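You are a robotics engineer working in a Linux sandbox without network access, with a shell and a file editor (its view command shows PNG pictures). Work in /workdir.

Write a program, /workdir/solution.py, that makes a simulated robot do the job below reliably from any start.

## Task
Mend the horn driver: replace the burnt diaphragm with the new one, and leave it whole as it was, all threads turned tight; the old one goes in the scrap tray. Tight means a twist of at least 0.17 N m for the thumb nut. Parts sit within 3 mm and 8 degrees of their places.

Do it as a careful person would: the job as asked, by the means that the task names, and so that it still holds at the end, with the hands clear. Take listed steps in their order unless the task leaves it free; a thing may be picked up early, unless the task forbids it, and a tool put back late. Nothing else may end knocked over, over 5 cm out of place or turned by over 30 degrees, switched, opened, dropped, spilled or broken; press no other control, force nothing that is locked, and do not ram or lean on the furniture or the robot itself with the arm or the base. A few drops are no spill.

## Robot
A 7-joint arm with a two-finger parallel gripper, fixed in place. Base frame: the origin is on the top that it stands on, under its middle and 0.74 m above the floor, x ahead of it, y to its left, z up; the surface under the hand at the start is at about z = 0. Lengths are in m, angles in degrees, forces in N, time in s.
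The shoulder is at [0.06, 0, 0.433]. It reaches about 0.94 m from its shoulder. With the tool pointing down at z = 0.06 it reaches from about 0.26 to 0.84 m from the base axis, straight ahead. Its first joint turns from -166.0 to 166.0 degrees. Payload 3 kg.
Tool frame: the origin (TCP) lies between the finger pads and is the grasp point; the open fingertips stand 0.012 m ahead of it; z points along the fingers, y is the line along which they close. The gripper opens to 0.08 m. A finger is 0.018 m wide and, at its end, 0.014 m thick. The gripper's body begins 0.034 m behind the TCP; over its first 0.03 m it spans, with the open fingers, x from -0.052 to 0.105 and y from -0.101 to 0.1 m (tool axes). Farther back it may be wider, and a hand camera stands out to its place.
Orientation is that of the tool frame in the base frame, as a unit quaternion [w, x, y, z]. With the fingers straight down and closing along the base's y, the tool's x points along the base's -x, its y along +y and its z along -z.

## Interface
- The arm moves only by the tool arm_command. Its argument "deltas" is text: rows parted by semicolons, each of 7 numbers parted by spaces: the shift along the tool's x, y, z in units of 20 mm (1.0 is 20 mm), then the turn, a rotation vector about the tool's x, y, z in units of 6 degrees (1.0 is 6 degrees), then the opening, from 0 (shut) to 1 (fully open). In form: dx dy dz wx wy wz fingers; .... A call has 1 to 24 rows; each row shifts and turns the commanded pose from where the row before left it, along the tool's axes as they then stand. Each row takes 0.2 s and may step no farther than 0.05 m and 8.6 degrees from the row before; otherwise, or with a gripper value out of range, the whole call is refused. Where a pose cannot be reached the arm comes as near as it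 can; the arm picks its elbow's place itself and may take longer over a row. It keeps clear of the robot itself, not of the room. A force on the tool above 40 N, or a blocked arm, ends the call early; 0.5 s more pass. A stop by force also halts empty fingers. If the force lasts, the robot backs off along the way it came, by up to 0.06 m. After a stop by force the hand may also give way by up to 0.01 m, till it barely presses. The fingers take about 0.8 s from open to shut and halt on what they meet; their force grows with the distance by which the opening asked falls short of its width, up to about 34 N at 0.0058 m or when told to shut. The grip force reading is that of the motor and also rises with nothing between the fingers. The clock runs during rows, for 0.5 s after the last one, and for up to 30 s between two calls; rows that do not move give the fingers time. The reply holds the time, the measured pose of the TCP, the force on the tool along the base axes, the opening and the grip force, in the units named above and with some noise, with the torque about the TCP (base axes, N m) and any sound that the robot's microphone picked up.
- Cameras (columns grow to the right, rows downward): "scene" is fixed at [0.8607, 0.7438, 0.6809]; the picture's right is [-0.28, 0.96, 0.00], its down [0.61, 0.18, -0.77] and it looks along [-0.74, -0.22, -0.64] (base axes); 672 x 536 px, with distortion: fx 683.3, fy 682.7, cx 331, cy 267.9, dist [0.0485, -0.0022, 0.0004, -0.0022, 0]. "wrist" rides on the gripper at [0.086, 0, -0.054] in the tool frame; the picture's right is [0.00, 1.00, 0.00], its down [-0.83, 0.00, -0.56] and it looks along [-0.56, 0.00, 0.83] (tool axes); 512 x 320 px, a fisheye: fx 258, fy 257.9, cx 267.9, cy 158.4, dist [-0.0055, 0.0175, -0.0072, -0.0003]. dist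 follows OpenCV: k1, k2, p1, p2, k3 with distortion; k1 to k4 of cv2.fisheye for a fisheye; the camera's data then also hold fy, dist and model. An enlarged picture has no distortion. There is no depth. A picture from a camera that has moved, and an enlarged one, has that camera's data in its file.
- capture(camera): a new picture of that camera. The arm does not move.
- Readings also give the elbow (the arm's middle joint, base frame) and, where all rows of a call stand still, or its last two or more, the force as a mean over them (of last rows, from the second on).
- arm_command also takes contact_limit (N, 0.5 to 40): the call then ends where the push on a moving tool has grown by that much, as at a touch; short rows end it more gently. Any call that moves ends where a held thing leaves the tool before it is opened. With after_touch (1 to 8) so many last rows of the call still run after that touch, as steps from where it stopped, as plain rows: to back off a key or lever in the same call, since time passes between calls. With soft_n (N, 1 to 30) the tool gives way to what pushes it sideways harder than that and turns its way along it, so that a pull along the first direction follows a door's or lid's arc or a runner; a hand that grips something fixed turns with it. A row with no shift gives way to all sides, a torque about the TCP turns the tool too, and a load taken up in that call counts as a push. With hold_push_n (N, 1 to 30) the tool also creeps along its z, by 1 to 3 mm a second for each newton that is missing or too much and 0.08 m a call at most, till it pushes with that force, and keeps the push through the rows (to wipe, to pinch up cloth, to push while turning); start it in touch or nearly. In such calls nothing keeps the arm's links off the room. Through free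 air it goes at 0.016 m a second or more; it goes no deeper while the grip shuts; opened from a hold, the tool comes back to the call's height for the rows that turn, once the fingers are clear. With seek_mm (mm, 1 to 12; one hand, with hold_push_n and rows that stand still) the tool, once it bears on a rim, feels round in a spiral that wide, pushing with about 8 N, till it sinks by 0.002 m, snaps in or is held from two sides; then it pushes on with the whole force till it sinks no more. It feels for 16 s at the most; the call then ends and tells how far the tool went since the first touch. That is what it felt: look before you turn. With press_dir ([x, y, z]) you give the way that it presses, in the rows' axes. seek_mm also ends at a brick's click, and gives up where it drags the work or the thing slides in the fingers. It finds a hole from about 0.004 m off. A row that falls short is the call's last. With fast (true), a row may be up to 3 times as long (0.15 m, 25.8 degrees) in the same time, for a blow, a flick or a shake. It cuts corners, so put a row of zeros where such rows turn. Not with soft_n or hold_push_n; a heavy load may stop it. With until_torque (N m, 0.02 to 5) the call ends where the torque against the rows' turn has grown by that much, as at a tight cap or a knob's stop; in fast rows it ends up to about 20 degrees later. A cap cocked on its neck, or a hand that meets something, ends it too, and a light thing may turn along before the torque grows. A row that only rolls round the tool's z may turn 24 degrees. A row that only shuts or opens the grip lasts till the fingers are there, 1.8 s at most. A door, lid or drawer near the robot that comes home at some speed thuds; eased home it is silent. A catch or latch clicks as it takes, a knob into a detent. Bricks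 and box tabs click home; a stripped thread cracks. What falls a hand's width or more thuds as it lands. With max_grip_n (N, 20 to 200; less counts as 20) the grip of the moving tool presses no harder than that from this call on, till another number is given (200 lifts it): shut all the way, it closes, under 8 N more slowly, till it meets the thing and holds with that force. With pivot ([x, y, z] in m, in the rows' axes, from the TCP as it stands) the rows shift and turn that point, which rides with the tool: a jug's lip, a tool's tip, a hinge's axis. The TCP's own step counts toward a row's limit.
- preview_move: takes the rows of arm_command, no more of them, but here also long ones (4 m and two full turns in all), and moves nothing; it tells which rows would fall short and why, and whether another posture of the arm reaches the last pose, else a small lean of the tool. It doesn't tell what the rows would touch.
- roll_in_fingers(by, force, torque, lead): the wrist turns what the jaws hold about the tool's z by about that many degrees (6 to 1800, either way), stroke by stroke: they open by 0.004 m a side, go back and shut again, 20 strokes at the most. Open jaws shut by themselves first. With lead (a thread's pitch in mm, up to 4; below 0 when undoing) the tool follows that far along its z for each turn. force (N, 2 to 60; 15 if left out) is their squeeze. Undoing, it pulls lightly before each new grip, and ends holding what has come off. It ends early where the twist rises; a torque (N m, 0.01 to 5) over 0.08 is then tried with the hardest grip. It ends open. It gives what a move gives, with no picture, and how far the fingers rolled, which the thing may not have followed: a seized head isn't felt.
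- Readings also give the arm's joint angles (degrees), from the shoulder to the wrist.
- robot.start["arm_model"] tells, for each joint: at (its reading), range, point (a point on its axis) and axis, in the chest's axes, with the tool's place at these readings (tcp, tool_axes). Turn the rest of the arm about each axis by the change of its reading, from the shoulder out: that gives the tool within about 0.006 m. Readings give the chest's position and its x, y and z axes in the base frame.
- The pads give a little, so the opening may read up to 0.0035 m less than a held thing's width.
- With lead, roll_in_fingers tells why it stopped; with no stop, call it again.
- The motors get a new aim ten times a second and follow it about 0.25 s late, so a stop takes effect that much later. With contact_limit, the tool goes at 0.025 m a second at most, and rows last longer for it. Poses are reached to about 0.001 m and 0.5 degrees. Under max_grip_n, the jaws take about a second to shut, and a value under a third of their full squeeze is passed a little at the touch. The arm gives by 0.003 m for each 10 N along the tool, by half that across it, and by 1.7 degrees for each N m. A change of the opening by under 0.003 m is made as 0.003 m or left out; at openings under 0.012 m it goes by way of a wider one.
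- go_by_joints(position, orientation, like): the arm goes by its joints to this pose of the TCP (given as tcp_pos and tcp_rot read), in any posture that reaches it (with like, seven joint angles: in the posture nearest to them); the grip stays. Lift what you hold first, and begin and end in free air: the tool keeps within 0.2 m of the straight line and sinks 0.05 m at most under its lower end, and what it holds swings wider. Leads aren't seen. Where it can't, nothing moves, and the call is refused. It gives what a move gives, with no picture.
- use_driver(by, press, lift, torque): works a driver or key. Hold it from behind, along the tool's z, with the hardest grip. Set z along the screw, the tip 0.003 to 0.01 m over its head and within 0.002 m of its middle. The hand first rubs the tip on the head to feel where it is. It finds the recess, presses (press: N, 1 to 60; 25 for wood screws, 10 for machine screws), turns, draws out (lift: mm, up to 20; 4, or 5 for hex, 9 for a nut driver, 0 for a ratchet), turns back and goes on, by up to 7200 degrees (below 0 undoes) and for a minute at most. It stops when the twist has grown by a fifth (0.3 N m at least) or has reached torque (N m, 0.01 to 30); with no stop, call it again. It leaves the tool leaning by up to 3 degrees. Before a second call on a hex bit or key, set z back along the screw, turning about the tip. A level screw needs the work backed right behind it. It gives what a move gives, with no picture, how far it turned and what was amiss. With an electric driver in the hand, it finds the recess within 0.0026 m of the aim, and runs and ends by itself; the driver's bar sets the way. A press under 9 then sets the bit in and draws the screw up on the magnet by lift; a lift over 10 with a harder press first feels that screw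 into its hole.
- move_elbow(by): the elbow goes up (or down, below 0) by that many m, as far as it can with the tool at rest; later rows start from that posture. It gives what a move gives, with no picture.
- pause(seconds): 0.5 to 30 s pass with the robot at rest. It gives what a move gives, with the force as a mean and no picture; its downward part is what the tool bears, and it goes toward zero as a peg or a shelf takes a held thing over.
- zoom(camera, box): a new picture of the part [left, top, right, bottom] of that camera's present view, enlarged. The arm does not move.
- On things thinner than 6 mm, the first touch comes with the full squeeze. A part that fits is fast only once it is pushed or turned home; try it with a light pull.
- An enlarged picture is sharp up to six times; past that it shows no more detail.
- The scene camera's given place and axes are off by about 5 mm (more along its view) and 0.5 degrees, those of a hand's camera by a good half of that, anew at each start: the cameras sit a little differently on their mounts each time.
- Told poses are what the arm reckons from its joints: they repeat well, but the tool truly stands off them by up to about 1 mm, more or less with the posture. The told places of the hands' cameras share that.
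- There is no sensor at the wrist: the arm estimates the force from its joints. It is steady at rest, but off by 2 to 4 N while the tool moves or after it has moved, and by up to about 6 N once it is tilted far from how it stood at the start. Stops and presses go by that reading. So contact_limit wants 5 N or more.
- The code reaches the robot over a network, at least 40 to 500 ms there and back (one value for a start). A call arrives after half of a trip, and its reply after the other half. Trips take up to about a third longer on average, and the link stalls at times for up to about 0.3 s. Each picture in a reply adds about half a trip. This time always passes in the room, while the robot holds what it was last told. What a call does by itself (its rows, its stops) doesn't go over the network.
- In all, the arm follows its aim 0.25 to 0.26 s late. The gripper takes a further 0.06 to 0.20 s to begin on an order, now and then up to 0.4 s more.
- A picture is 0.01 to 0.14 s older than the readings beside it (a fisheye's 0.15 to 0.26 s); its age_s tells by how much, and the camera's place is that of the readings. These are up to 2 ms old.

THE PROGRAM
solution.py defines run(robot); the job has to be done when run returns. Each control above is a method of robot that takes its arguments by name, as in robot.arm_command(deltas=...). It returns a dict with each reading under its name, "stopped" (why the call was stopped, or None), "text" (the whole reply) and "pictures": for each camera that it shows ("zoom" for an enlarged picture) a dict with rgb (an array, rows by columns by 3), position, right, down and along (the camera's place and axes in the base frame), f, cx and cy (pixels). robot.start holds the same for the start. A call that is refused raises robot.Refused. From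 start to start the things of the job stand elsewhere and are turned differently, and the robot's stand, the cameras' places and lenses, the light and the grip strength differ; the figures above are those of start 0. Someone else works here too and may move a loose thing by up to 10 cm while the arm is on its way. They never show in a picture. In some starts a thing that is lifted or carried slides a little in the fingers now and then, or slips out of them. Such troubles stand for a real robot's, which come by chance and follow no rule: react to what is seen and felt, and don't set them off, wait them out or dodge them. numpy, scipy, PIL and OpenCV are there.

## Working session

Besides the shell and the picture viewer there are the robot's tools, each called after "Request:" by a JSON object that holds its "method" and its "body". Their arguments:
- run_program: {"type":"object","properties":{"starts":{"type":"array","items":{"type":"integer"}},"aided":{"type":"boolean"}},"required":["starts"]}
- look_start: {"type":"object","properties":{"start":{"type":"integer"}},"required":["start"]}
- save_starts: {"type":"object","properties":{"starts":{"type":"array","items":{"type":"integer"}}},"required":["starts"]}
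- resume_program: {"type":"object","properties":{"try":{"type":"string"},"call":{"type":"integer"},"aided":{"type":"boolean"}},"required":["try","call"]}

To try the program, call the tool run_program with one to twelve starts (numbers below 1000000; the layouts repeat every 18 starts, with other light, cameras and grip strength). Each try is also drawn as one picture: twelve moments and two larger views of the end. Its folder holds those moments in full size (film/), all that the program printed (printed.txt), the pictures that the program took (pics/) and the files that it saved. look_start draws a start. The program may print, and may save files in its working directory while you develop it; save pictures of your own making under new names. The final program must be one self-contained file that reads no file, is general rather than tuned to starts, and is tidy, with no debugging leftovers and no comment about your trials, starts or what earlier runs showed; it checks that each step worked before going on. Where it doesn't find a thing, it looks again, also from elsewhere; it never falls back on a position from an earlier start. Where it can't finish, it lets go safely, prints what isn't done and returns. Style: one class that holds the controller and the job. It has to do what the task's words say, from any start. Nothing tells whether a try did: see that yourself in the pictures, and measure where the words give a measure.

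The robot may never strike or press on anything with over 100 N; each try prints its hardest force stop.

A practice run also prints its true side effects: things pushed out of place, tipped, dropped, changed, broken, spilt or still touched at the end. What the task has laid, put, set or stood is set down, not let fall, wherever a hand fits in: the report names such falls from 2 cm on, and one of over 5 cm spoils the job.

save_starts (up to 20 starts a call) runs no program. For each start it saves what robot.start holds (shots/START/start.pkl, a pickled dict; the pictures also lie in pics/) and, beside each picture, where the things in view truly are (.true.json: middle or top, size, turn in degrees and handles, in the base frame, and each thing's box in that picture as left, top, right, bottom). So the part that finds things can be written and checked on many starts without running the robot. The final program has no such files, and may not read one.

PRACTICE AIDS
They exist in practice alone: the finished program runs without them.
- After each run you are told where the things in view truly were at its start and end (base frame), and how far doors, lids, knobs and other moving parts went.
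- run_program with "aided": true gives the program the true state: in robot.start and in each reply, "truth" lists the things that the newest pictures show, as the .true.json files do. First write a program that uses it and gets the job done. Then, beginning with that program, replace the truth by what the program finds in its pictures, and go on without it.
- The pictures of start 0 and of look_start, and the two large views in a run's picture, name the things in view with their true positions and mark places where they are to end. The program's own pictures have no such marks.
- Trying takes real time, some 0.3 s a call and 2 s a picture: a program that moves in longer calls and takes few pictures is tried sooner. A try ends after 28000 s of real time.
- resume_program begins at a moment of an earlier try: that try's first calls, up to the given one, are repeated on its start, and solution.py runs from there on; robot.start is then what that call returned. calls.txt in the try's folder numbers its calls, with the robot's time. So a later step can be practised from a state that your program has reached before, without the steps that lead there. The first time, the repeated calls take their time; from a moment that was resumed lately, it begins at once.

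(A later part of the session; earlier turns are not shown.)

```bash
cd /workdir && cat src/a_head.py src/a2_shapes.py src/b_motion.py
```

```text
"""Replace the burnt diaphragm of a horn driver and close the driver again."""
import heapq
import re
from contextlib import suppress
from itertools import product

import cv2
import numpy as np
from scipy.ndimage import gaussian_filter1d
from scipy.spatial.transform import Rotation

UP = np.array([0.0, 0.0, 1.0])
UPRIGHT = (0.0, 0.0)
FINGERS_DOWN = np.diag([-1.0, 1.0, -1.0])
SHOULDER = np.array([0.06, 0.0, 0.433])
UPPER_ARM, FOREARM = 0.3266, 0.3928
WRIST_BEND = -17.0                  # the least angle from the forearm's line outward to the fingers
FOLDED, STRETCHED = 0.235, 0.718    # the least and the most from the shoulder to the wrist
PLAIN_POSTURE = (-8, 0, 136, 0, 52, 0)  # joints two to seven, elbow up
STANDING = (-15, 0, 35, 0, 20, 0)       # so upright that the arm turns past the robot's own mast
TWISTED, FLIPPED = 30.0, 90.0       # twists of the arm that may hinder it, and that surely do
FULL_OPENING = 0.08
FINGERTIP = 0.012                   # how far the fingers reach beyond the TCP
TURN_RANGE = (-95.0, 185.0)         # the hand's turn from its bearing that suits the last joint

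COVER, NEW, BURNT = 'cover', 'new diaphragm', 'burnt diaphragm'
NUTS = ('first nut', 'second nut', 'third nut')

# Hue range (degrees), least and most saturation, after white balance.
COLOURS = {
    'red': (-18, 16, 0.42, 1.0),
    'blue': (195, 260, 0.25, 1.0),
    'yellow': (36, 56, 0.60, 1.0),
    'brass': (24, 62, 0.35, 1.0),
    'cork': (22, 38, 0.38, 0.72),
    'brown': (9, 28, 0.1, 1.0),
}
GLARE = 195                     # polished brass may mirror a lamp and look all but white
# Colour, height at which it shows, and area, of the things as they are told in a wide picture.
LOOKS = {
    COVER: ('red', 0.012, 0.0108),
    'tray': ('yellow', 0.018, 0.0155),
    'cork': ('cork', 0.008, 0.0068),
    NEW: ('blue', 0.010, 0.0025),
    BURNT: ('brown', 0.010, 0.0025),
    'nut': ('brass', 0.018, 0.0007),
    'pole': ('red', 0.0, 0.00053),
}
LEAFLET = (0.21, 0.0965, 0.265)  # half width, half depth, height
TRAY = (0.065, 0.055, 0.028, 0.004)  # half length, half width, height, floor

# A shape is a list of upright pieces (x, y, bottom, top, radius, colour); one without height is a
# circle on a face. A part's origin is the middle of the piece by which it is gripped.
STUDS = [(0.0, 0.046), (-0.03984, -0.023), (0.03984, -0.023)]
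PIN_RADIUS = 0.02175
MAGNET_TOP, COVER_TOP, PIN_TOP, STUD_TOP = 0.0523, 0.057, 0.0595, 0.0652


def diaphragm(colour):
    shape = [(0, 0, -0.0055, 0.0055, 0.02595, colour), (0, 0, 0.0055, 0.0055, 0.0172, None)]
    shape += [(x, 0, 0.0055, 0.0055, 0.0018, None) for x in (-PIN_RADIUS, PIN_RADIUS)]
    return dict(shape=shape, size=0.027, foot=0.0085, width=0.052, depth=0.008,
                seat=0.0577, entry=0.007, play=0.0007, period=180)


# size: of a ball round the origin that holds the part; foot: the origin's height on the table;
# width: in the jaws; depth: of the origin ahead of the TCP; seat: the origin's height when it is
# home on the driver; entry: how far it slides down its pins or studs; play: how far aside it still
# finds them; period: of its symmetry.
PARTS = {
    'nut': dict(shape=[(0, 0, -0.0255, -0.0055, 0.0065, 'brass'), (0, 0, -0.0055, 0.0045, 0.0125, 'brass'),
                       (0, 0, 0.0055, 0.0055, 0.0115, None)],
                size=0.026, foot=0.0255, width=0.025, depth=0.0005,
                seat=0.0827, entry=0.003, play=0.0011, period=None),
    COVER: dict(shape=[(0, 0, -0.013, -0.0083, 0.058, 'red'), (0, 0, -0.0083, 0.0078, 0.030, None),
                       *[(x, y, -0.0083, -0.0083, 0.0035, None) for x, y in STUDS]],
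                size=0.06, foot=0.013, width=0.060, depth=0.0065,
                seat=0.0653, entry=0.013, play=0.0007, period=120),
    NEW: diaphragm('blue'),
    BURNT: diaphragm('brown'),
}
THREAD_LENGTH = 0.0056          # how much higher than tight a nut stands when it is set on its stud
THREAD_PITCH = 1.0              # mm
NUT_GRIP_HEIGHT = 0.089         # keeps the fingertips above the cover's boss
NUT_OPENING = 0.034
STROKE = (-73.0, 163.0)         # the hand's turn from its bearing at the two ends of a stroke
TIGHT = 0.2                     # N m

COARSE = (0.010, 0.007, 0.005, 0.003)   # how far edges are looked for in the rounds of a fit
MEDIUM = (0.003, 0.002, 0.0015)
FINE = (0.0015, 0.001, 0.0007, 0.0007)


def about_z(degrees):
    return Rotation.from_euler('z', degrees, degrees=True).as_matrix()


def spin(vector):
    return Rotation.from_rotvec(vector).as_matrix()


def heading(degrees):
    a = np.radians(degrees)
    return np.stack([np.cos(a), np.sin(a), np.zeros_like(a)], -1)


def angle_of(vector):
    return np.degrees(np.arctan2(vector[1], vector[0]))


def wrap(degrees, period=360.0):
    return (degrees + period / 2) % period - period / 2


def unit(vectors):
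    return vectors / np.maximum(np.linalg.norm(vectors, axis=-1, keepdims=True), 1e-12)


def at_height(point, z):
    return np.array([point[0], point[1], z])


def apart(a, b):
    """Horizontal distance."""
    return np.linalg.norm(np.asarray(a)[..., :2] - np.asarray(b)[..., :2], axis=-1)


def bearing(point):
    return angle_of(point - SHOULDER)


def lean_of(axis):
    """The level rotation vector, in degrees, that takes the vertical to this axis."""
    return unit(np.cross(UP, axis))[:2] * np.degrees(np.arccos(np.clip(axis[2], -1, 1)))


def leaning(lean):
    return spin(np.radians([lean[0], lean[1], 0.0]))


def pose_of(point, turn, lean=UPRIGHT):
    """A tool pose is [x, y, z, turn about the vertical, lean x, lean y]."""
    return np.array([*point, turn, *lean], float)


def tool_axes(pose):
    return leaning(pose[4:]) @ about_z(pose[3]) @ FINGERS_DOWN


def backed(pose, distance):
    """The pose drawn back along the fingers."""
    return pose_of(pose[:3] - distance * tool_axes(pose)[:, 2], pose[3], pose[4:])


def between(start, goal, step):
    """Poses on the straight way to the goal, each at most one row from the last."""
    way = goal - start
    count = max(np.linalg.norm(way[:3]) / step, (abs(way[3]) + np.linalg.norm(way[4:])) / 8, 1)
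    return np.linspace(start, goal, int(np.ceil(count - 1e-6)) + 1)[1:]


def round_the_arm(start, goal):
    """Poses on a way that swings round the arm's column and bends out where the arm can't fold."""
    ends = [np.r_[apart(pose, SHOULDER), bearing(pose[:3]), pose[2:]] for pose in (start, goal)]
    poses = []
    for out, way, *rest in np.linspace(*ends, len(between(start, goal, 0.03)) + 1)[1:]:
        pose = np.r_[(SHOULDER + out * heading(way))[:2], rest]
        while span_of(pose) < least_span(pose) - 0.001:
            pose[:3] += 0.002 * heading(way)
        poses.append(pose)
    return poses


def through(*corners):
    """Poses, each at most one row from the last, that lead round the arm from corner to corner."""
    way = [corners[0]]
    for a, b in zip(corners, corners[1:]):
        for pose in [] if np.allclose(a, b) else round_the_arm(a, b):
            way += list(between(way[-1], pose, 0.045))
    return way[1:]


def span_of(pose):
    """How far the wrist is from the shoulder."""
    return np.linalg.norm(wrist_of(pose) - SHOULDER)


def least_span(pose):
    """How near the wrist may come to the shoulder; high up, the arm folds less well."""
    return FOLDED + 0.4 * np.clip(pose[2] - 0.12, 0, 0.2)


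def raised(pose, height):
    return pose + [0, 0, height, 0, 0, 0]


def pose_with(point, axes):
    """The pose with these tool axes at this point, turned the way that the last joint allows."""
    lean = lean_of(-axes[:, 2])
    turn = wrap(angle_of(leaning(lean).T @ -axes[:, 0]) - bearing(point) - np.mean(TURN_RANGE))
    return pose_of(point, bearing(point) + np.mean(TURN_RANGE) + turn, lean)


def tilt_of(axes):
    return np.degrees(np.arccos(np.clip(axes[2, 2], -1, 1)))


def lattice(xs, ys, zs, radius=0.0):
    return np.stack(np.meshgrid(xs, ys, zs, [radius]), -1).reshape(-1, 4)


def hand_points(width):
    """Balls (x, y, z, radius) in the tool frame that cover the hand at this opening."""
    balls = [lattice(np.linspace(-0.024, 0.024, 7), np.linspace(-0.101, 0.101, 26), [-0.034]),
             lattice([-0.034, 0.034], np.linspace(-0.102, 0.102, 11), [-0.06, -0.1]),
             lattice([-0.052, -0.044, -0.036], np.linspace(-0.018, 0.018, 5), [-0.039, -0.09]),
             lattice(np.linspace(0.07, 0.107, 6), np.linspace(-0.02, 0.02, 6), [-0.042, -0.09]),
             lattice([0], [0], [-0.15, -0.2, -0.25], 0.052),
             lattice([0], [-0.068], [-0.125], 0.024)]
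    for out, z in ((0, 0.012), (0.007, 0.012), (0.014, 0.012), (0.015, 0), (0.027, -0.028)):
        balls.append(lattice([-0.009, -0.003, 0.003, 0.009], np.array([-1, 1]) * (width / 2 + out), [z]))
    return np.vstack(balls)


def wrist_of(pose):
    """Where the arm's wrist is at this tool pose."""
    along, out = tool_axes(pose)[:, 2], heading(bearing(pose[:3]))
    return pose[:3] - 0.207 * along - 0.088 * unit(out - (out @ along) * along)


def project(view, points):
    """Pixel places of base-frame points; what the lens cannot see lands outside the picture."""
    v = (points - view['eye']) @ view['axes'].T
    off = np.maximum(np.hypot(v[..., 0], v[..., 1]), 1e-9)
    angle = np.arctan2(off, v[..., 2])
    k = view.get('dist')
    if view.get('model') == 'fisheye':
        seen = angle < 1.35
        a2 = angle ** 2
        scale = angle * (1 + a2 * (k[0] + a2 * (k[1] + a2 * (k[2] + a2 * k[3])))) / off
        x, y = v[..., 0] * scale, v[..., 1] * scale
    else:
        seen = angle < (1.2 if k is None else 0.85)
        depth = np.where(seen, v[..., 2], 1.0)
        x, y = v[..., 0] / depth, v[..., 1] / depth
        if k is not None:
            r2 = x * x + y * y
            scale = 1 + r2 * (k[0] + r2 * (k[1] + r2 * k[4]))
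            x, y = (x * scale + 2 * k[2] * x * y + k[3] * (r2 + 2 * x * x),
                    y * scale + 2 * k[3] * x * y + k[2] * (r2 + 2 * y * y))
    pixels = np.stack([view['f'] * x + view['cx'], view.get('fy', view['f']) * y + view['cy']], -1)
    return np.where(seen[..., None], pixels, -99.0).astype(np.float32)


def sample(view, image, points, outside=0.0):
    """An image's values at a two-dimensional array of base-frame points."""
    pixels = project(view, points)
    return cv2.remap(image.astype(np.float32, copy=False), pixels, None, cv2.INTER_LINEAR,
                     borderMode=cv2.BORDER_CONSTANT, borderValue=(outside,) * 3)


def mask_of(view, colour):
    """1 where the picture has this colour, else 0."""
    if colour not in view:
        hue, saturation, value = cv2.split(view['hsv'])
        if colour == 'table':
            mask = (saturation < 0.2) & (value > 0.45 * view['level']) & (value < 1.45 * view['level'])
        else:
            low, high, palest, deepest = COLOURS[colour]
            mask = (((hue - low) % 360 < high - low) & (saturation >= palest) & (saturation <= deepest)
                    & (value > 0.04))
            if colour == 'brass':
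                mask |= view['rgb'].min(2) > GLARE
        view[colour] = mask.astype(np.float32)
    return view[colour]


def level_grid(centre, half, step, z):
    line = np.arange(-half, half, step)
    x, y = np.meshgrid(centre[0] + line, centre[1] + line)
    return np.stack([x, y, np.full_like(x, z)], -1)


def prism(centre, turn, halves, height):
    """An upright convex body as rows (normal, offset); halves: its faces' distances all round."""
    normals = heading(turn + np.arange(len(halves)) * 360.0 / len(halves))
    sides = np.column_stack([normals, normals @ at_height(centre, 0) + halves])
    return np.vstack([sides, [0, 0, 1, height]])


def post(centre, radius, height):
    return prism(centre, 0, [radius] * 12, height)


def tent(centre, turn):
    half_width, half_depth, height = LEAFLET
    body = prism(centre, turn, [half_depth, half_width] * 2, height)
    for face in (0, 2):
        body[face, 2] = half_depth / height
        body[face] /= np.linalg.norm(body[face, :3])
    return body


def gap_to(body, points):
    """About how far points lie outside a convex body; below zero inside it."""
    return (points @ body[:, :3].T - body[:, 3]).max(-1)


def kind_of(name):
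    return 'nut' if name in NUTS else name


def part_of(name):
    return PARTS[kind_of(name)]


def shifted(shape, x, y, z):
    return [(px + x, py + y, bottom + z, top + z, *rest) for px, py, bottom, top, *rest in shape]


def round_pieces(shape):
    return [piece for piece in shape if piece[0] == piece[1] == 0]


def rim_points(shape):
    """Points round the rims of a shape's solid pieces."""
    ring = heading(np.arange(0, 360, 15))
    return np.vstack([[x, y, z] + radius * ring for x, y, bottom, top, radius, _ in shape
                      if top > bottom for z in (bottom, top)])


def bodies_of(shape, centre, axes):
    """Upright posts that enclose a shape's solid pieces."""
    clouds = [centre + rim_points([piece]) @ axes.T for piece in shape if piece[3] > piece[2]]
    return [post(cloud.mean(0), max(apart(cloud, cloud.mean(0)).max(), 0.004), cloud[:, 2].max())
            for cloud in clouds]


def outlines(shape, eye):
    """The edges of a shape that an eye sees, all in the shape's frame.

    Returns their points, the directions across them, the piece of each, and which of them
    border on the background.
    """
    points, alongs, outs, pieces, borders = [], [], [], [], []

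    def add(piece, places, along, out, border):
        points.append(places)
        alongs.append(np.broadcast_to(along, places.shape))
        outs.append(np.broadcast_to(out, places.shape))
        pieces.append(np.full(len(places), piece))
        borders.append(np.broadcast_to(border, len(places)))

    for piece, (x, y, bottom, top, radius, _) in enumerate(shape):
        middle = np.array([x, y, 0.0])
        out = heading(np.linspace(0, 360, int(np.clip(radius * 2400, 16, 96)), endpoint=False))
        ring = middle + radius * out
        wall_seen = (((eye - ring) * out).sum(1) > 0) & (top > bottom)
        for z, side in ((top, 1), (bottom, -1))[:1 + (top > bottom)]:
            cap_seen = side * (eye[2] - z) > 0
            seen = wall_seen | cap_seen
            add(piece, (ring + z * UP)[seen], np.cross(UP, out[seen]), out[seen] + side * UP,
                (wall_seen != cap_seen)[seen])
        if top > bottom and apart(eye, middle) > radius:
            heights = np.arange(bottom + 0.001, top - 0.0005, 0.0015)[:, None]
            for side in (-1, 1):
                swing = side * np.degrees(np.arccos(radius / apart(eye, middle)))
                flank = heading(angle_of(eye - middle) + swing)
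                add(piece, middle + radius * flank + heights * UP, UP, flank, True)
    points, alongs, outs, pieces, borders = map(np.concatenate, (points, alongs, outs, pieces, borders))

    sight = eye - points
    seen = np.ones(len(points), bool)
    for piece, (x, y, bottom, top, radius, _) in enumerate(shape):
< truncated lines 375-485 >
...s, ignore=None):
        """The gaps between the arm, whose hand these balls cover, and each known thing."""
        hand, wrist = pose[:3] + balls[:, :3] @ tool_axes(pose).T, wrist_of(pose)
        forearm = wrist + np.outer(np.arange(0, 0.3, 0.05), unit(SHOULDER + 0.2 * UP - wrist))
        points, radii = np.vstack([hand, forearm]), np.r_[balls[:, 3], [0.07] * len(forearm)]
        gaps = [(hand[:, 2] * np.where(balls[:, 2] > -0.02, 8, 1)).min(),    # fingers may go low
                (apart(hand, SHOULDER) - balls[:, 3]).min() - 0.08]
        gaps += [min((gap_to(body, points) - radii).min() for body in bodies)
                 for name, bodies in self.bodies.items() if name != ignore]
        return np.array(gaps)

    @staticmethod
    def within_reach(pose):
        """Whether the arm, elbow up, gets to a pose without a joint near its end."""
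        wrist, way = wrist_of(pose) - SHOULDER, bearing(pose[:3])
        span, out, along = np.linalg.norm(wrist), heading(way), tool_axes(pose)[:, 2]
        if not (least_span(pose) < span < STRETCHED and wrist @ out > 0.12 and abs(way) < 150):
            return False
        forearm = np.arctan2(wrist @ out, -wrist[2]) - np.arccos(
            (FOREARM ** 2 + span ** 2 - UPPER_ARM ** 2) / (2 * FOREARM * span))
        return (np.degrees(forearm - np.arctan2(along @ out, -along[2])) > WRIST_BEND
                and TURN_RANGE[0] <= pose[3] - way <= TURN_RANGE[1] and np.linalg.norm(pose[4:]) <= 55)

    def arm_reaches(self, pose):
        """Asks the robot whether it gets to a pose."""
        way = [self.aim, *round_the_arm(self.aim, pose)[:-1:4], pose]
        rows = ';'.join(self.row(a, b, self.grip) for a, b in zip(way, way[1:]))
        verdict = str(self.robot.preview_move(deltas=rows).get('would fall short'))
        return str(len(way) - 1) not in re.findall(r'\d+', verdict.split('(')[0])

    def choose(self, options, width, ignore=None):
        """The best of (cost, pose) that the arm reaches; narrow gaps and doubtful reach cost extra."""
        self.unwind(FLIPPED)
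        balls = hand_points(width)
        queue = [(cost, index, False) for index, (cost, _) in enumerate(options)]
        heapq.heapify(queue)
        asked = 0
        while queue and asked < 40:
            cost, index, rated = heapq.heappop(queue)
            pose = options[index][1]
            if rated:
                asked += 1
                if self.arm_reaches(pose):
                    return pose
            elif self.within_reach(pose) and self.within_reach(raised(pose, 0.02)):
                gaps = self.gaps(pose, balls, ignore)
                if gaps.min() > 0.001:
                    cost += 50 * (np.maximum(1 - gaps / 0.015, 0) ** 2).sum()
                    cost += 4000 * (max(span_of(pose), span_of(backed(pose, 0.045)), 0.703) - 0.703)
                    cost += 60 * sum(apart(pose, goal) < 0.06 and np.abs(pose - goal)[3:].max() < 12
                                     for goal in self.missed)
                    heapq.heappush(queue, (cost, index, True))
        return self.choose(options, width, ignore) if asked and self.unwind(TWISTED) else None

    def keep_elbow_up(self):
        """Raises the elbow when it has swung aside, where it would come near the things around."""
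        sideways = heading(bearing(wrist_of(self.pose)) + 90)
        if abs((self.reply['elbow'] - SHOULDER) @ sideways) > 0.14:
            self.read(self.robot.move_elbow(by=0.3))

    def pose_at_joints(self, joints):
        """The TCP's place and the tool's axes at these joint angles."""
        model = self.robot.start['arm_model']
        point, axes = np.array(model['tcp']), np.transpose(model['tool_axes'])
        for index in reversed(range(len(joints))):
            turn = spin(np.radians(joints[index] - model['at'][index]) * np.array(model['axis'][index]))
            point, axes = model['point'][index] + turn @ (point - model['point'][index]), turn @ axes
        return point + SHOULDER[2] * UP, axes

    def go_to_posture(self, goal):
        """Turns the joints to these angles in short stages; the hand has to be high up."""
        start = np.array(self.reply['joint angles'])
        for joints in np.linspace(start, goal, int(np.abs(goal - start).max() / 40) + 2)[1:]:
            point, axes = self.pose_at_joints(joints)
            orientation = np.roll(Rotation.from_matrix(axes).as_quat(), 1)
            self.read(self.robot.go_by_joints(position=point.tolist(), orientation=orientation.tolist(),
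                                              like=joints.tolist()))
            self.aim = self.pose.copy()

    def twist(self):
        """How far the roll joints of the upper arm and the forearm stand from the plain posture."""
        return np.abs(self.reply['joint angles'])[[2, 4]].max()

    def unfold(self):
        """Shifts the hand outward if the arm is folded too tightly to lift or turn it."""
        lack = least_span(self.aim) - span_of(self.aim)
        if lack > 0.025:
            outward = (lack + 0.02) * heading(bearing(self.aim[:3]))
            self.move(self.aim + np.r_[outward, 0, 0, 0], contact_limit=12)

    def unwind(self, limit):
        """Restores the plain posture, high above the table, if the twist is that large; tells if so."""
        if self.twist() < limit:
            return False
        way = bearing(self.aim[:3])
        if self.aim[2] < 0.3:
            high = at_height(self.aim, 0.38) + max(0.55 - apart(self.aim, SHOULDER), 0) * heading(way)
            self.move(raised(self.aim, 0.03))
            self.unfold()
            poses = through(self.aim, pose_of(high, self.aim[3], 45 * heading(way - 90)[:2]))
            self.send(poses, [self.grip] * len(poses), contact_limit=12)
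        if self.pose[2] < 0.29:
            return False
        self.go_to_posture([np.clip(way, -80, 80), *PLAIN_POSTURE])
        return self.twist() < limit

    def unhook(self):
        """Frees an arm that lies round the mast behind it: it swings past, stands up and turns back."""
        way, turn = bearing(self.aim[:3]), self.aim[3]
        if way < 90 or self.twist() < TWISTED:
            return
        for swing in np.linspace(0, 178 - way, 5):
            point = at_height(SHOULDER + 0.48 * heading(way + swing), 0.4)
            if self.move(pose_of(point, turn + swing), contact_limit=12):
                return
            if swing == 0 and self.reply['elbow'][0] > -0.12:       # the elbow is free to come forward
                return
        first, _, third = self.reply['joint angles'][:3]
        for posture in ([first, STANDING[0], third, *STANDING[2:]], [60, *STANDING], [60, *PLAIN_POSTURE]):
            self.go_to_posture(posture)

    def free_way(self, goal):
        """The lowest way to a pose that clears everything."""
        start, balls = self.aim, hand_points(max(self.opening, self.grip * FULL_OPENING))
        if self.held:
            centre, axes = self.in_hand
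            load = centre + rim_points(part_of(self.held)['shape']) @ axes.T
            balls = np.vstack([balls, np.column_stack([load, np.zeros(len(load))])])
        at_ends = min(self.gaps(end, balls).min() for end in (start, goal))
        swing, lowest = bearing(goal[:3]) - bearing(start[:3]), max(start[2], goal[2])
        for needed, height in product((0.012, 0.003), [lowest, *np.arange(lowest + 0.02, 0.42, 0.02)]):
            lifted = pose_of(at_height(start, height), start[3], start[4:])
            over = pose_of(at_height(goal, height), goal[3], goal[4:])
            turned_first = pose_of(lifted[:3], goal[3] - swing, start[4:])
            turned_last = pose_of(over[:3], start[3] + swing, goal[4:])
            for detour in ([], [turned_first], [turned_last]):
                way = through(start, lifted, *detour, over, goal)
                if all(self.gaps(pose, balls).min() >= min(needed, at_ends - 0.002) for pose in way):
                    return way + list(between([start, *way][-1], goal, 0.02)) + [goal]
        raise LookupError('there is no free way for the arm')

    def travel(self, goal):
        """Goes to a pose in free air."""
        way = self.free_way(goal)
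        self.keep_elbow_up()
        stopped = self.send(way, [self.grip] * len(way))
        if stopped:
            self.missed.append(goal)
            if 'out of reach' in stopped:
                self.unfold()
                self.unwind(TWISTED)
            raise LookupError('the arm was stopped on its way: ' + stopped)
        self.keep_elbow_up()
        if np.linalg.norm(goal[:3] - self.pose[:3]) > 0.008 or np.abs(goal - self.pose)[3:].max() > 4:
            raise LookupError('the arm fell short of its goal')

    def approach(self, goal):
        """Goes the last stretch to a pose with care and corrects the aim until it is there."""
        if self.move(goal, 0.005, rest=1, contact_limit=8):
            return False
        for _ in range(4):
            miss = goal - self.pose
            if apart(goal, self.pose) < 0.0004 and np.abs(miss[3:]).max() < 0.35:
                break
            self.move(self.aim + miss * 0.8, rest=1)
        return True

    # ---------------------------------------------------------------- pictures

    def view(self, picture, camera):
        """A picture with its colours balanced and its camera's place corrected."""
        image = picture['rgb'].astype(np.float32) / 255
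        if camera not in self.balance:
            top = image.max(2)
            grey = image[(top - image.min(2) < 0.27 * top) & (top > 0.18) & (top < 0.75)]
            self.balance[camera] = np.median(grey / grey.mean(1, keepdims=True), 0), np.median(grey)
        gains, level = self.balance[camera]
        image /= gains
        view = dict(picture, image=image, level=level, hsv=cv2.cvtColor(image, cv2.COLOR_RGB2HSV),
                    tool=tool_axes(self.pose) if camera == 'wrist' else None)
        self.place_camera(view)
        return view

    def place_camera(self, view):
        tool = view['tool']
        view['eye'] = np.array(view['position'])
        view['axes'] = np.array([view['right'], view['down'], view['along']])
        if tool is None:
            view['eye'] += self.scene_shift
        else:
            view['eye'] += tool @ self.mount_shift
            view['axes'] = view['axes'] @ (tool @ self.mount_turn @ tool.T).T

    def wide(self, camera):
        return self.view(self.robot.capture(camera=camera)['pictures'][camera], camera)

    def close_up(self, centre, radius):
        """An enlarged picture from the hand's camera of a ball in space."""
        local = tool_axes(self.pose).T @ (centre - self.pose[:3])
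        ways = unit(lattice([-1, 0, 1], [-1, 0, 1], [-1, 0, 1])[:, :3])
        pixels = project(self.lens, local + radius * ways)
        size = self.lens['rgb'].shape[1::-1]
        box = np.clip([pixels.min(0), pixels.max(0)], 0, size).round().astype(int)
        if (box[1] - box[0]).min() < 16:
            raise LookupError("the place is out of the hand camera's sight")
        reply = self.robot.zoom(camera='wrist', box=box.ravel().tolist())
        return self.view(reply['pictures']['zoom'], 'wrist')

    def patches(self, view, name, floor=0.0, around=SHOULDER, half=1.0):
        """Things that look like this one in a wide picture, likeliest first: (score, centre, turn)."""
        colour, z, area = LOOKS[kind_of(name)]
        others = ['leaflet', *(nut for nut in NUTS if name in NUTS and nut in self.fitted)]
        if floor == 0 and name in (*NUTS, BURNT, NEW):
            others.append('magnet')
        screens = [body for other in others for body in self.bodies.get(other, [])]
        step = 0.0025 if half > 0.5 else 0.0015
        grid = level_grid(around, half, step, floor + z)
        table = sample(view, mask_of(view, 'table'), grid, np.nan)
        mask = (sample(view, mask_of(view, colour), grid) > 0.5).astype(np.uint8)
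        mask = cv2.morphologyEx(mask, cv2.MORPH_CLOSE, np.ones((3, 3), np.uint8))
        found = []
        for outline in cv2.findContours(mask, cv2.RETR_EXTERNAL, cv2.CHAIN_APPROX_SIMPLE)[0]:
            size = cv2.contourArea(cv2.convexHull(outline)) * step ** 2 / area
            if not 0.3 < size < 2.5:
                continue
            middle, sides, turn = cv2.minAreaRect(outline)
            centre = grid[0, 0] + step * np.array([*middle, 0])
            sight = np.linspace(view['eye'], centre, 400)
            if any(gap_to(body, sight).min() < -0.003 for body in screens):
                continue
            ring = middle + heading(np.arange(0, 360, 10))[:, :2] * (max(sides) / 2 + 0.025 / step)
            about = cv2.remap(table, ring[None].astype(np.float32), None, cv2.INTER_NEAREST)
            on_table = np.nansum(about) / max(np.isfinite(about).sum(), 18)
            score = min(size, 1 / size) ** 0.5 * min(sides) / max(sides) * (0.1 + 0.9 * on_table)
            found.append((score, centre, turn + 90 * (sides[1] > sides[0])))
        return sorted(found, key=lambda patch: -patch[0])

    def find_leaflet(self, views, near):
        """Fits the outline of the standing leaflet's printed face, which is turned toward near."""
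        half_width, half_depth, height = LEAFLET
        whites = [np.log(cv2.GaussianBlur(view['image'].min(2), (0, 0), 1.2) + 0.05) for view in views]

        def frame(margin):
            across, rise = np.linspace(-half_width, half_width, 14), np.linspace(0.05, 0.95, 7)
            y = np.r_[across, across, [half_width + margin] * 7, [-half_width - margin] * 7]
            up = np.r_[[-margin / height] * 14, [1 + margin / height] * 14, rise, rise]
            return np.stack([half_depth * (up - 1), y, height * up], -1)

        def best(origin, turns, depths, shifts, margin):
            marks, weights = np.vstack([frame(-margin), frame(margin)]), np.repeat([2, 1, 1], 14) / 56
            offsets, results = lattice(depths, shifts, [0])[:, :3], []
            for turn in turns:
                centres = at_height(origin, 0) + offsets @ about_z(turn).T
                score = -0.01 * np.linalg.norm(offsets, axis=1)
                for view, white in zip(views, whites):
                    seen = sample(view, white, centres[:, None] + marks @ about_z(turn).T, np.nan)
                    brighter = np.clip((seen[:, :42] - seen[:, 42:]) / 0.25, -0.3, 1)
                    score += np.nan_to_num(brighter - 0.35) @ weights
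                results.append((score.max(), centres[score.argmax()], turn))
            return max(results, key=lambda result: result[0])

        _, centre, turn = best(near, np.arange(0, 360, 4), np.arange(0.14, 0.5, 0.01),
                               np.arange(-0.25, 0.25, 0.015), 0.012)
        score, centre, turn = best(centre, turn + np.arange(-4, 4.1), np.arange(-0.016, 0.017, 0.002),
                                   np.arange(-0.024, 0.025, 0.004), 0.006)
        if score > 0.2:
            self.bodies['leaflet'] = [tent(centre, turn)]
```

```bash
cd /workdir && cat src/a2_shapes.py; sed -n 1,85p src/b_motion.py
```

```text
def outlines(shape, eye):
    """The edges of a shape that an eye sees, all in the shape's frame.

    Returns their points, the directions across them, the piece of each, and which of them
    border on the background.
    """
    points, alongs, outs, pieces, borders = [], [], [], [], []

    def add(piece, places, along, out, border):
        points.append(places)
        alongs.append(np.broadcast_to(along, places.shape))
        outs.append(np.broadcast_to(out, places.shape))
        pieces.append(np.full(len(places), piece))
        borders.append(np.broadcast_to(border, len(places)))

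    for piece, (x, y, bottom, top, radius, _) in enumerate(shape):
        middle = np.array([x, y, 0.0])
        out = heading(np.linspace(0, 360, int(np.clip(radius * 2400, 16, 96)), endpoint=False))
        ring = middle + radius * out
        wall_seen = (((eye - ring) * out).sum(1) > 0) & (top > bottom)
        for z, side in ((top, 1), (bottom, -1))[:1 + (top > bottom)]:
            cap_seen = side * (eye[2] - z) > 0
            seen = wall_seen | cap_seen
            add(piece, (ring + z * UP)[seen], np.cross(UP, out[seen]), out[seen] + side * UP,
                (wall_seen != cap_seen)[seen])
        if top > bottom and apart(eye, middle) > radius:
            heights = np.arange(bottom + 0.001, top - 0.0005, 0.0015)[:, None]
            for side in (-1, 1):
                swing = side * np.degrees(np.arccos(radius / apart(eye, middle)))
                flank = heading(angle_of(eye - middle) + swing)
                add(piece, middle + radius * flank + heights * UP, UP, flank, True)
    points, alongs, outs, pieces, borders = map(np.concatenate, (points, alongs, outs, pieces, borders))

    sight = eye - points
    seen = np.ones(len(points), bool)
    for piece, (x, y, bottom, top, radius, _) in enumerate(shape):
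        if top > bottom:
            rise = np.where(np.abs(sight[:, 2]) < 1e-9, 1e-9, sight[:, 2])
            slab = np.sort([(z - points[:, 2]) / rise for z in (bottom + 0.0004, top - 0.0004)], 0)
            offset, level = points[:, :2] - [x, y], sight[:, :2]
            nearest = np.clip(-(offset * level).sum(1) / (level ** 2).sum(1), *np.maximum(slab, 0))
            inside = np.linalg.norm(offset + nearest[:, None] * level, axis=1) < radius + 0.0004
            seen &= ~(inside & (slab[1] > 0) & (pieces != piece))
    across = unit(np.cross(sight, alongs))
    across *= np.sign((across * outs).sum(1))[:, None]
    return points[seen], across[seen], pieces[seen], borders[seen]


def find_edges(view, image, points, across, reach, colour=False):
    """How far across each point the nearest clear edge lies, and how clear it is (0 to 1)."""
    offsets = np.linspace(-1.4 * reach, 1.4 * reach, 57)
    profile = sample(view, image, points[:, None] + offsets[:, None] * across[:, None], np.nan)
    slope = gaussian_filter1d(profile, 2.5, axis=1, order=1) * 2.5 * np.sqrt(2 * np.pi)
    if colour:
        clarity = np.nan_to_num(-slope - 0.25) / 0.4
    else:
        brightness = gaussian_filter1d(profile.max(2), 5, axis=1)
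        clarity = np.nan_to_num(np.linalg.norm(slope, axis=2) / (brightness + 0.1) - 0.03) / 0.25
    peaks = np.zeros(clarity.shape, bool)
    peaks[:, 8:-8] = (clarity[:, 8:-8] >= clarity[:, 7:-9]) & (clarity[:, 8:-8] > clarity[:, 9:-7])
    appeal = np.where(peaks, np.sqrt(np.maximum(clarity, 0)) * np.exp(-0.5 * (offsets / reach) ** 2), 0)
    best, rows = np.clip(appeal.argmax(1), 1, len(offsets) - 2), np.arange(len(points))
    before, peak, after = (clarity[rows, best + shift] for shift in (-1, 0, 1))
    nudge = 0.5 * (after - before) / np.maximum(2 * peak - before - after, 1e-6)
    return (offsets[best] + np.clip(nudge, -0.5, 0.5) * (offsets[1] - offsets[0]),
            np.clip(peak, 0, 1) * (appeal[rows, best] > 0))


class HornDriverJob:
    """Drives the arm, reads the pictures and carries out the repair.

    A step raises LookupError when a part is not where it was taken to be; the step is then
    begun anew with a fresh look. RuntimeError means that the job cannot go on.
    """

    def __init__(self, robot):
        self.robot = robot
        self.held = None                # the name of the part in the fingers
        self.in_hand = None             # its centre and axes in the tool frame
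        self.read(robot.start)
        self.aim, self.grip = self.pose.copy(), 1.0
        lens = robot.start['pictures']['wrist']
        axes = tool_axes(self.pose)
        self.lens = dict(lens, eye=axes.T @ (lens['position'] - self.pose[:3]),
                         axes=np.array([lens['right'], lens['down'], lens['along']]) @ axes)
        self.mount_shift, self.mount_turn = np.zeros(3), np.eye(3)
        self.scene_shift = np.zeros(3)
        self.balance = {}
        self.table_views = []
        self.driver = None              # the magnet's centre and axes
        self.pins = 0.0                 # the pins' direction from the magnet's x
        self.tray = None                # its centre and turn
        self.fitted = {*NUTS, COVER, BURNT}
        self.stood = set()              # the parts that were seen to stand upright on the table
        self.places = {}                # each part's centre and axes when it was last seen
        self.missed = []                # the goals on whose way the arm was stopped
        # What the arm has to keep clear of; at first that is only the robot's own stand.
        self.bodies = {'stand': [prism(np.array([-0.03, 0.035]), 0, [0.18] * 4, 0.11)]}

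    # ---------------------------------------------------------------- moving

    def read(self, reply):
        """Keeps a reply's readings."""
        w, x, y, z = reply['tcp_rot']
        axes = Rotation.from_quat([x, y, z, w]).as_matrix()
        point = np.array(reply['tcp_pos'])
        lean = lean_of(-axes[:, 2])
        turn = angle_of(leaning(lean).T @ -axes[:, 0])
        by_joint = bearing(point) - reply['joint angles'][6]
        self.pose = pose_of(point, by_joint + wrap(turn - by_joint), lean)
        self.opening = reply['opening']
        self.reply = reply

    @staticmethod
    def row(start, end, grip):
        axes = tool_axes(start)
        shift = axes.T @ (end[:3] - start[:3])
        turn = Rotation.from_matrix(axes.T @ tool_axes(end)).as_rotvec(degrees=True)
        return ' '.join('%.5f' % value for value in (*(shift / 0.02), *(turn / 6), grip))

    def send(self, poses, grips, **limits):
        """Runs through the poses; returns why the arm stopped early, or None."""
        for first in range(0, len(poses), 24):
            rows = []
            for pose, grip in zip(poses[first:first + 24], grips[first:first + 24]):
                rows.append(self.row(self.aim, pose, grip))
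                self.aim, self.grip = pose.copy(), grip
            self.read(self.robot.arm_command(deltas=';'.join(rows), **limits))
            fell_short = next((key for key in self.reply if 'out of reach' in key), None)
            stopped = self.reply['stopped'] or fell_short
            if stopped:
                self.aim = self.pose.copy()
            if self.held and (self.opening < 0.004 or 'left the tool' in str(stopped)):
                name = self.let_go()
                raise LookupError(f'the {name} slipped out of the fingers')
            if stopped:
                return stopped
        return None

    def move(self, goal, step=0.03, rest=0, **limits):
        poses = list(between(self.aim, goal, step)) + [goal] * rest
        return self.send(poses, [self.grip] * len(poses), **limits)

    def set_opening(self, width):
        self.send([self.aim] * 2, [width / FULL_OPENING] * 2)

    def gaps(self, pose, balls, ignore=None):
        """The gaps between the arm, whose hand these balls cover, and each known thing."""
        hand, wrist = pose[:3] + balls[:, :3] @ tool_axes(pose).T, wrist_of(pose)
        forearm = wrist + np.outer(np.arange(0, 0.3, 0.05), unit(SHOULDER + 0.2 * UP - wrist))
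        points, radii = np.vstack([hand, forearm]), np.r_[balls[:, 3], [0.07] * len(forearm)]
```

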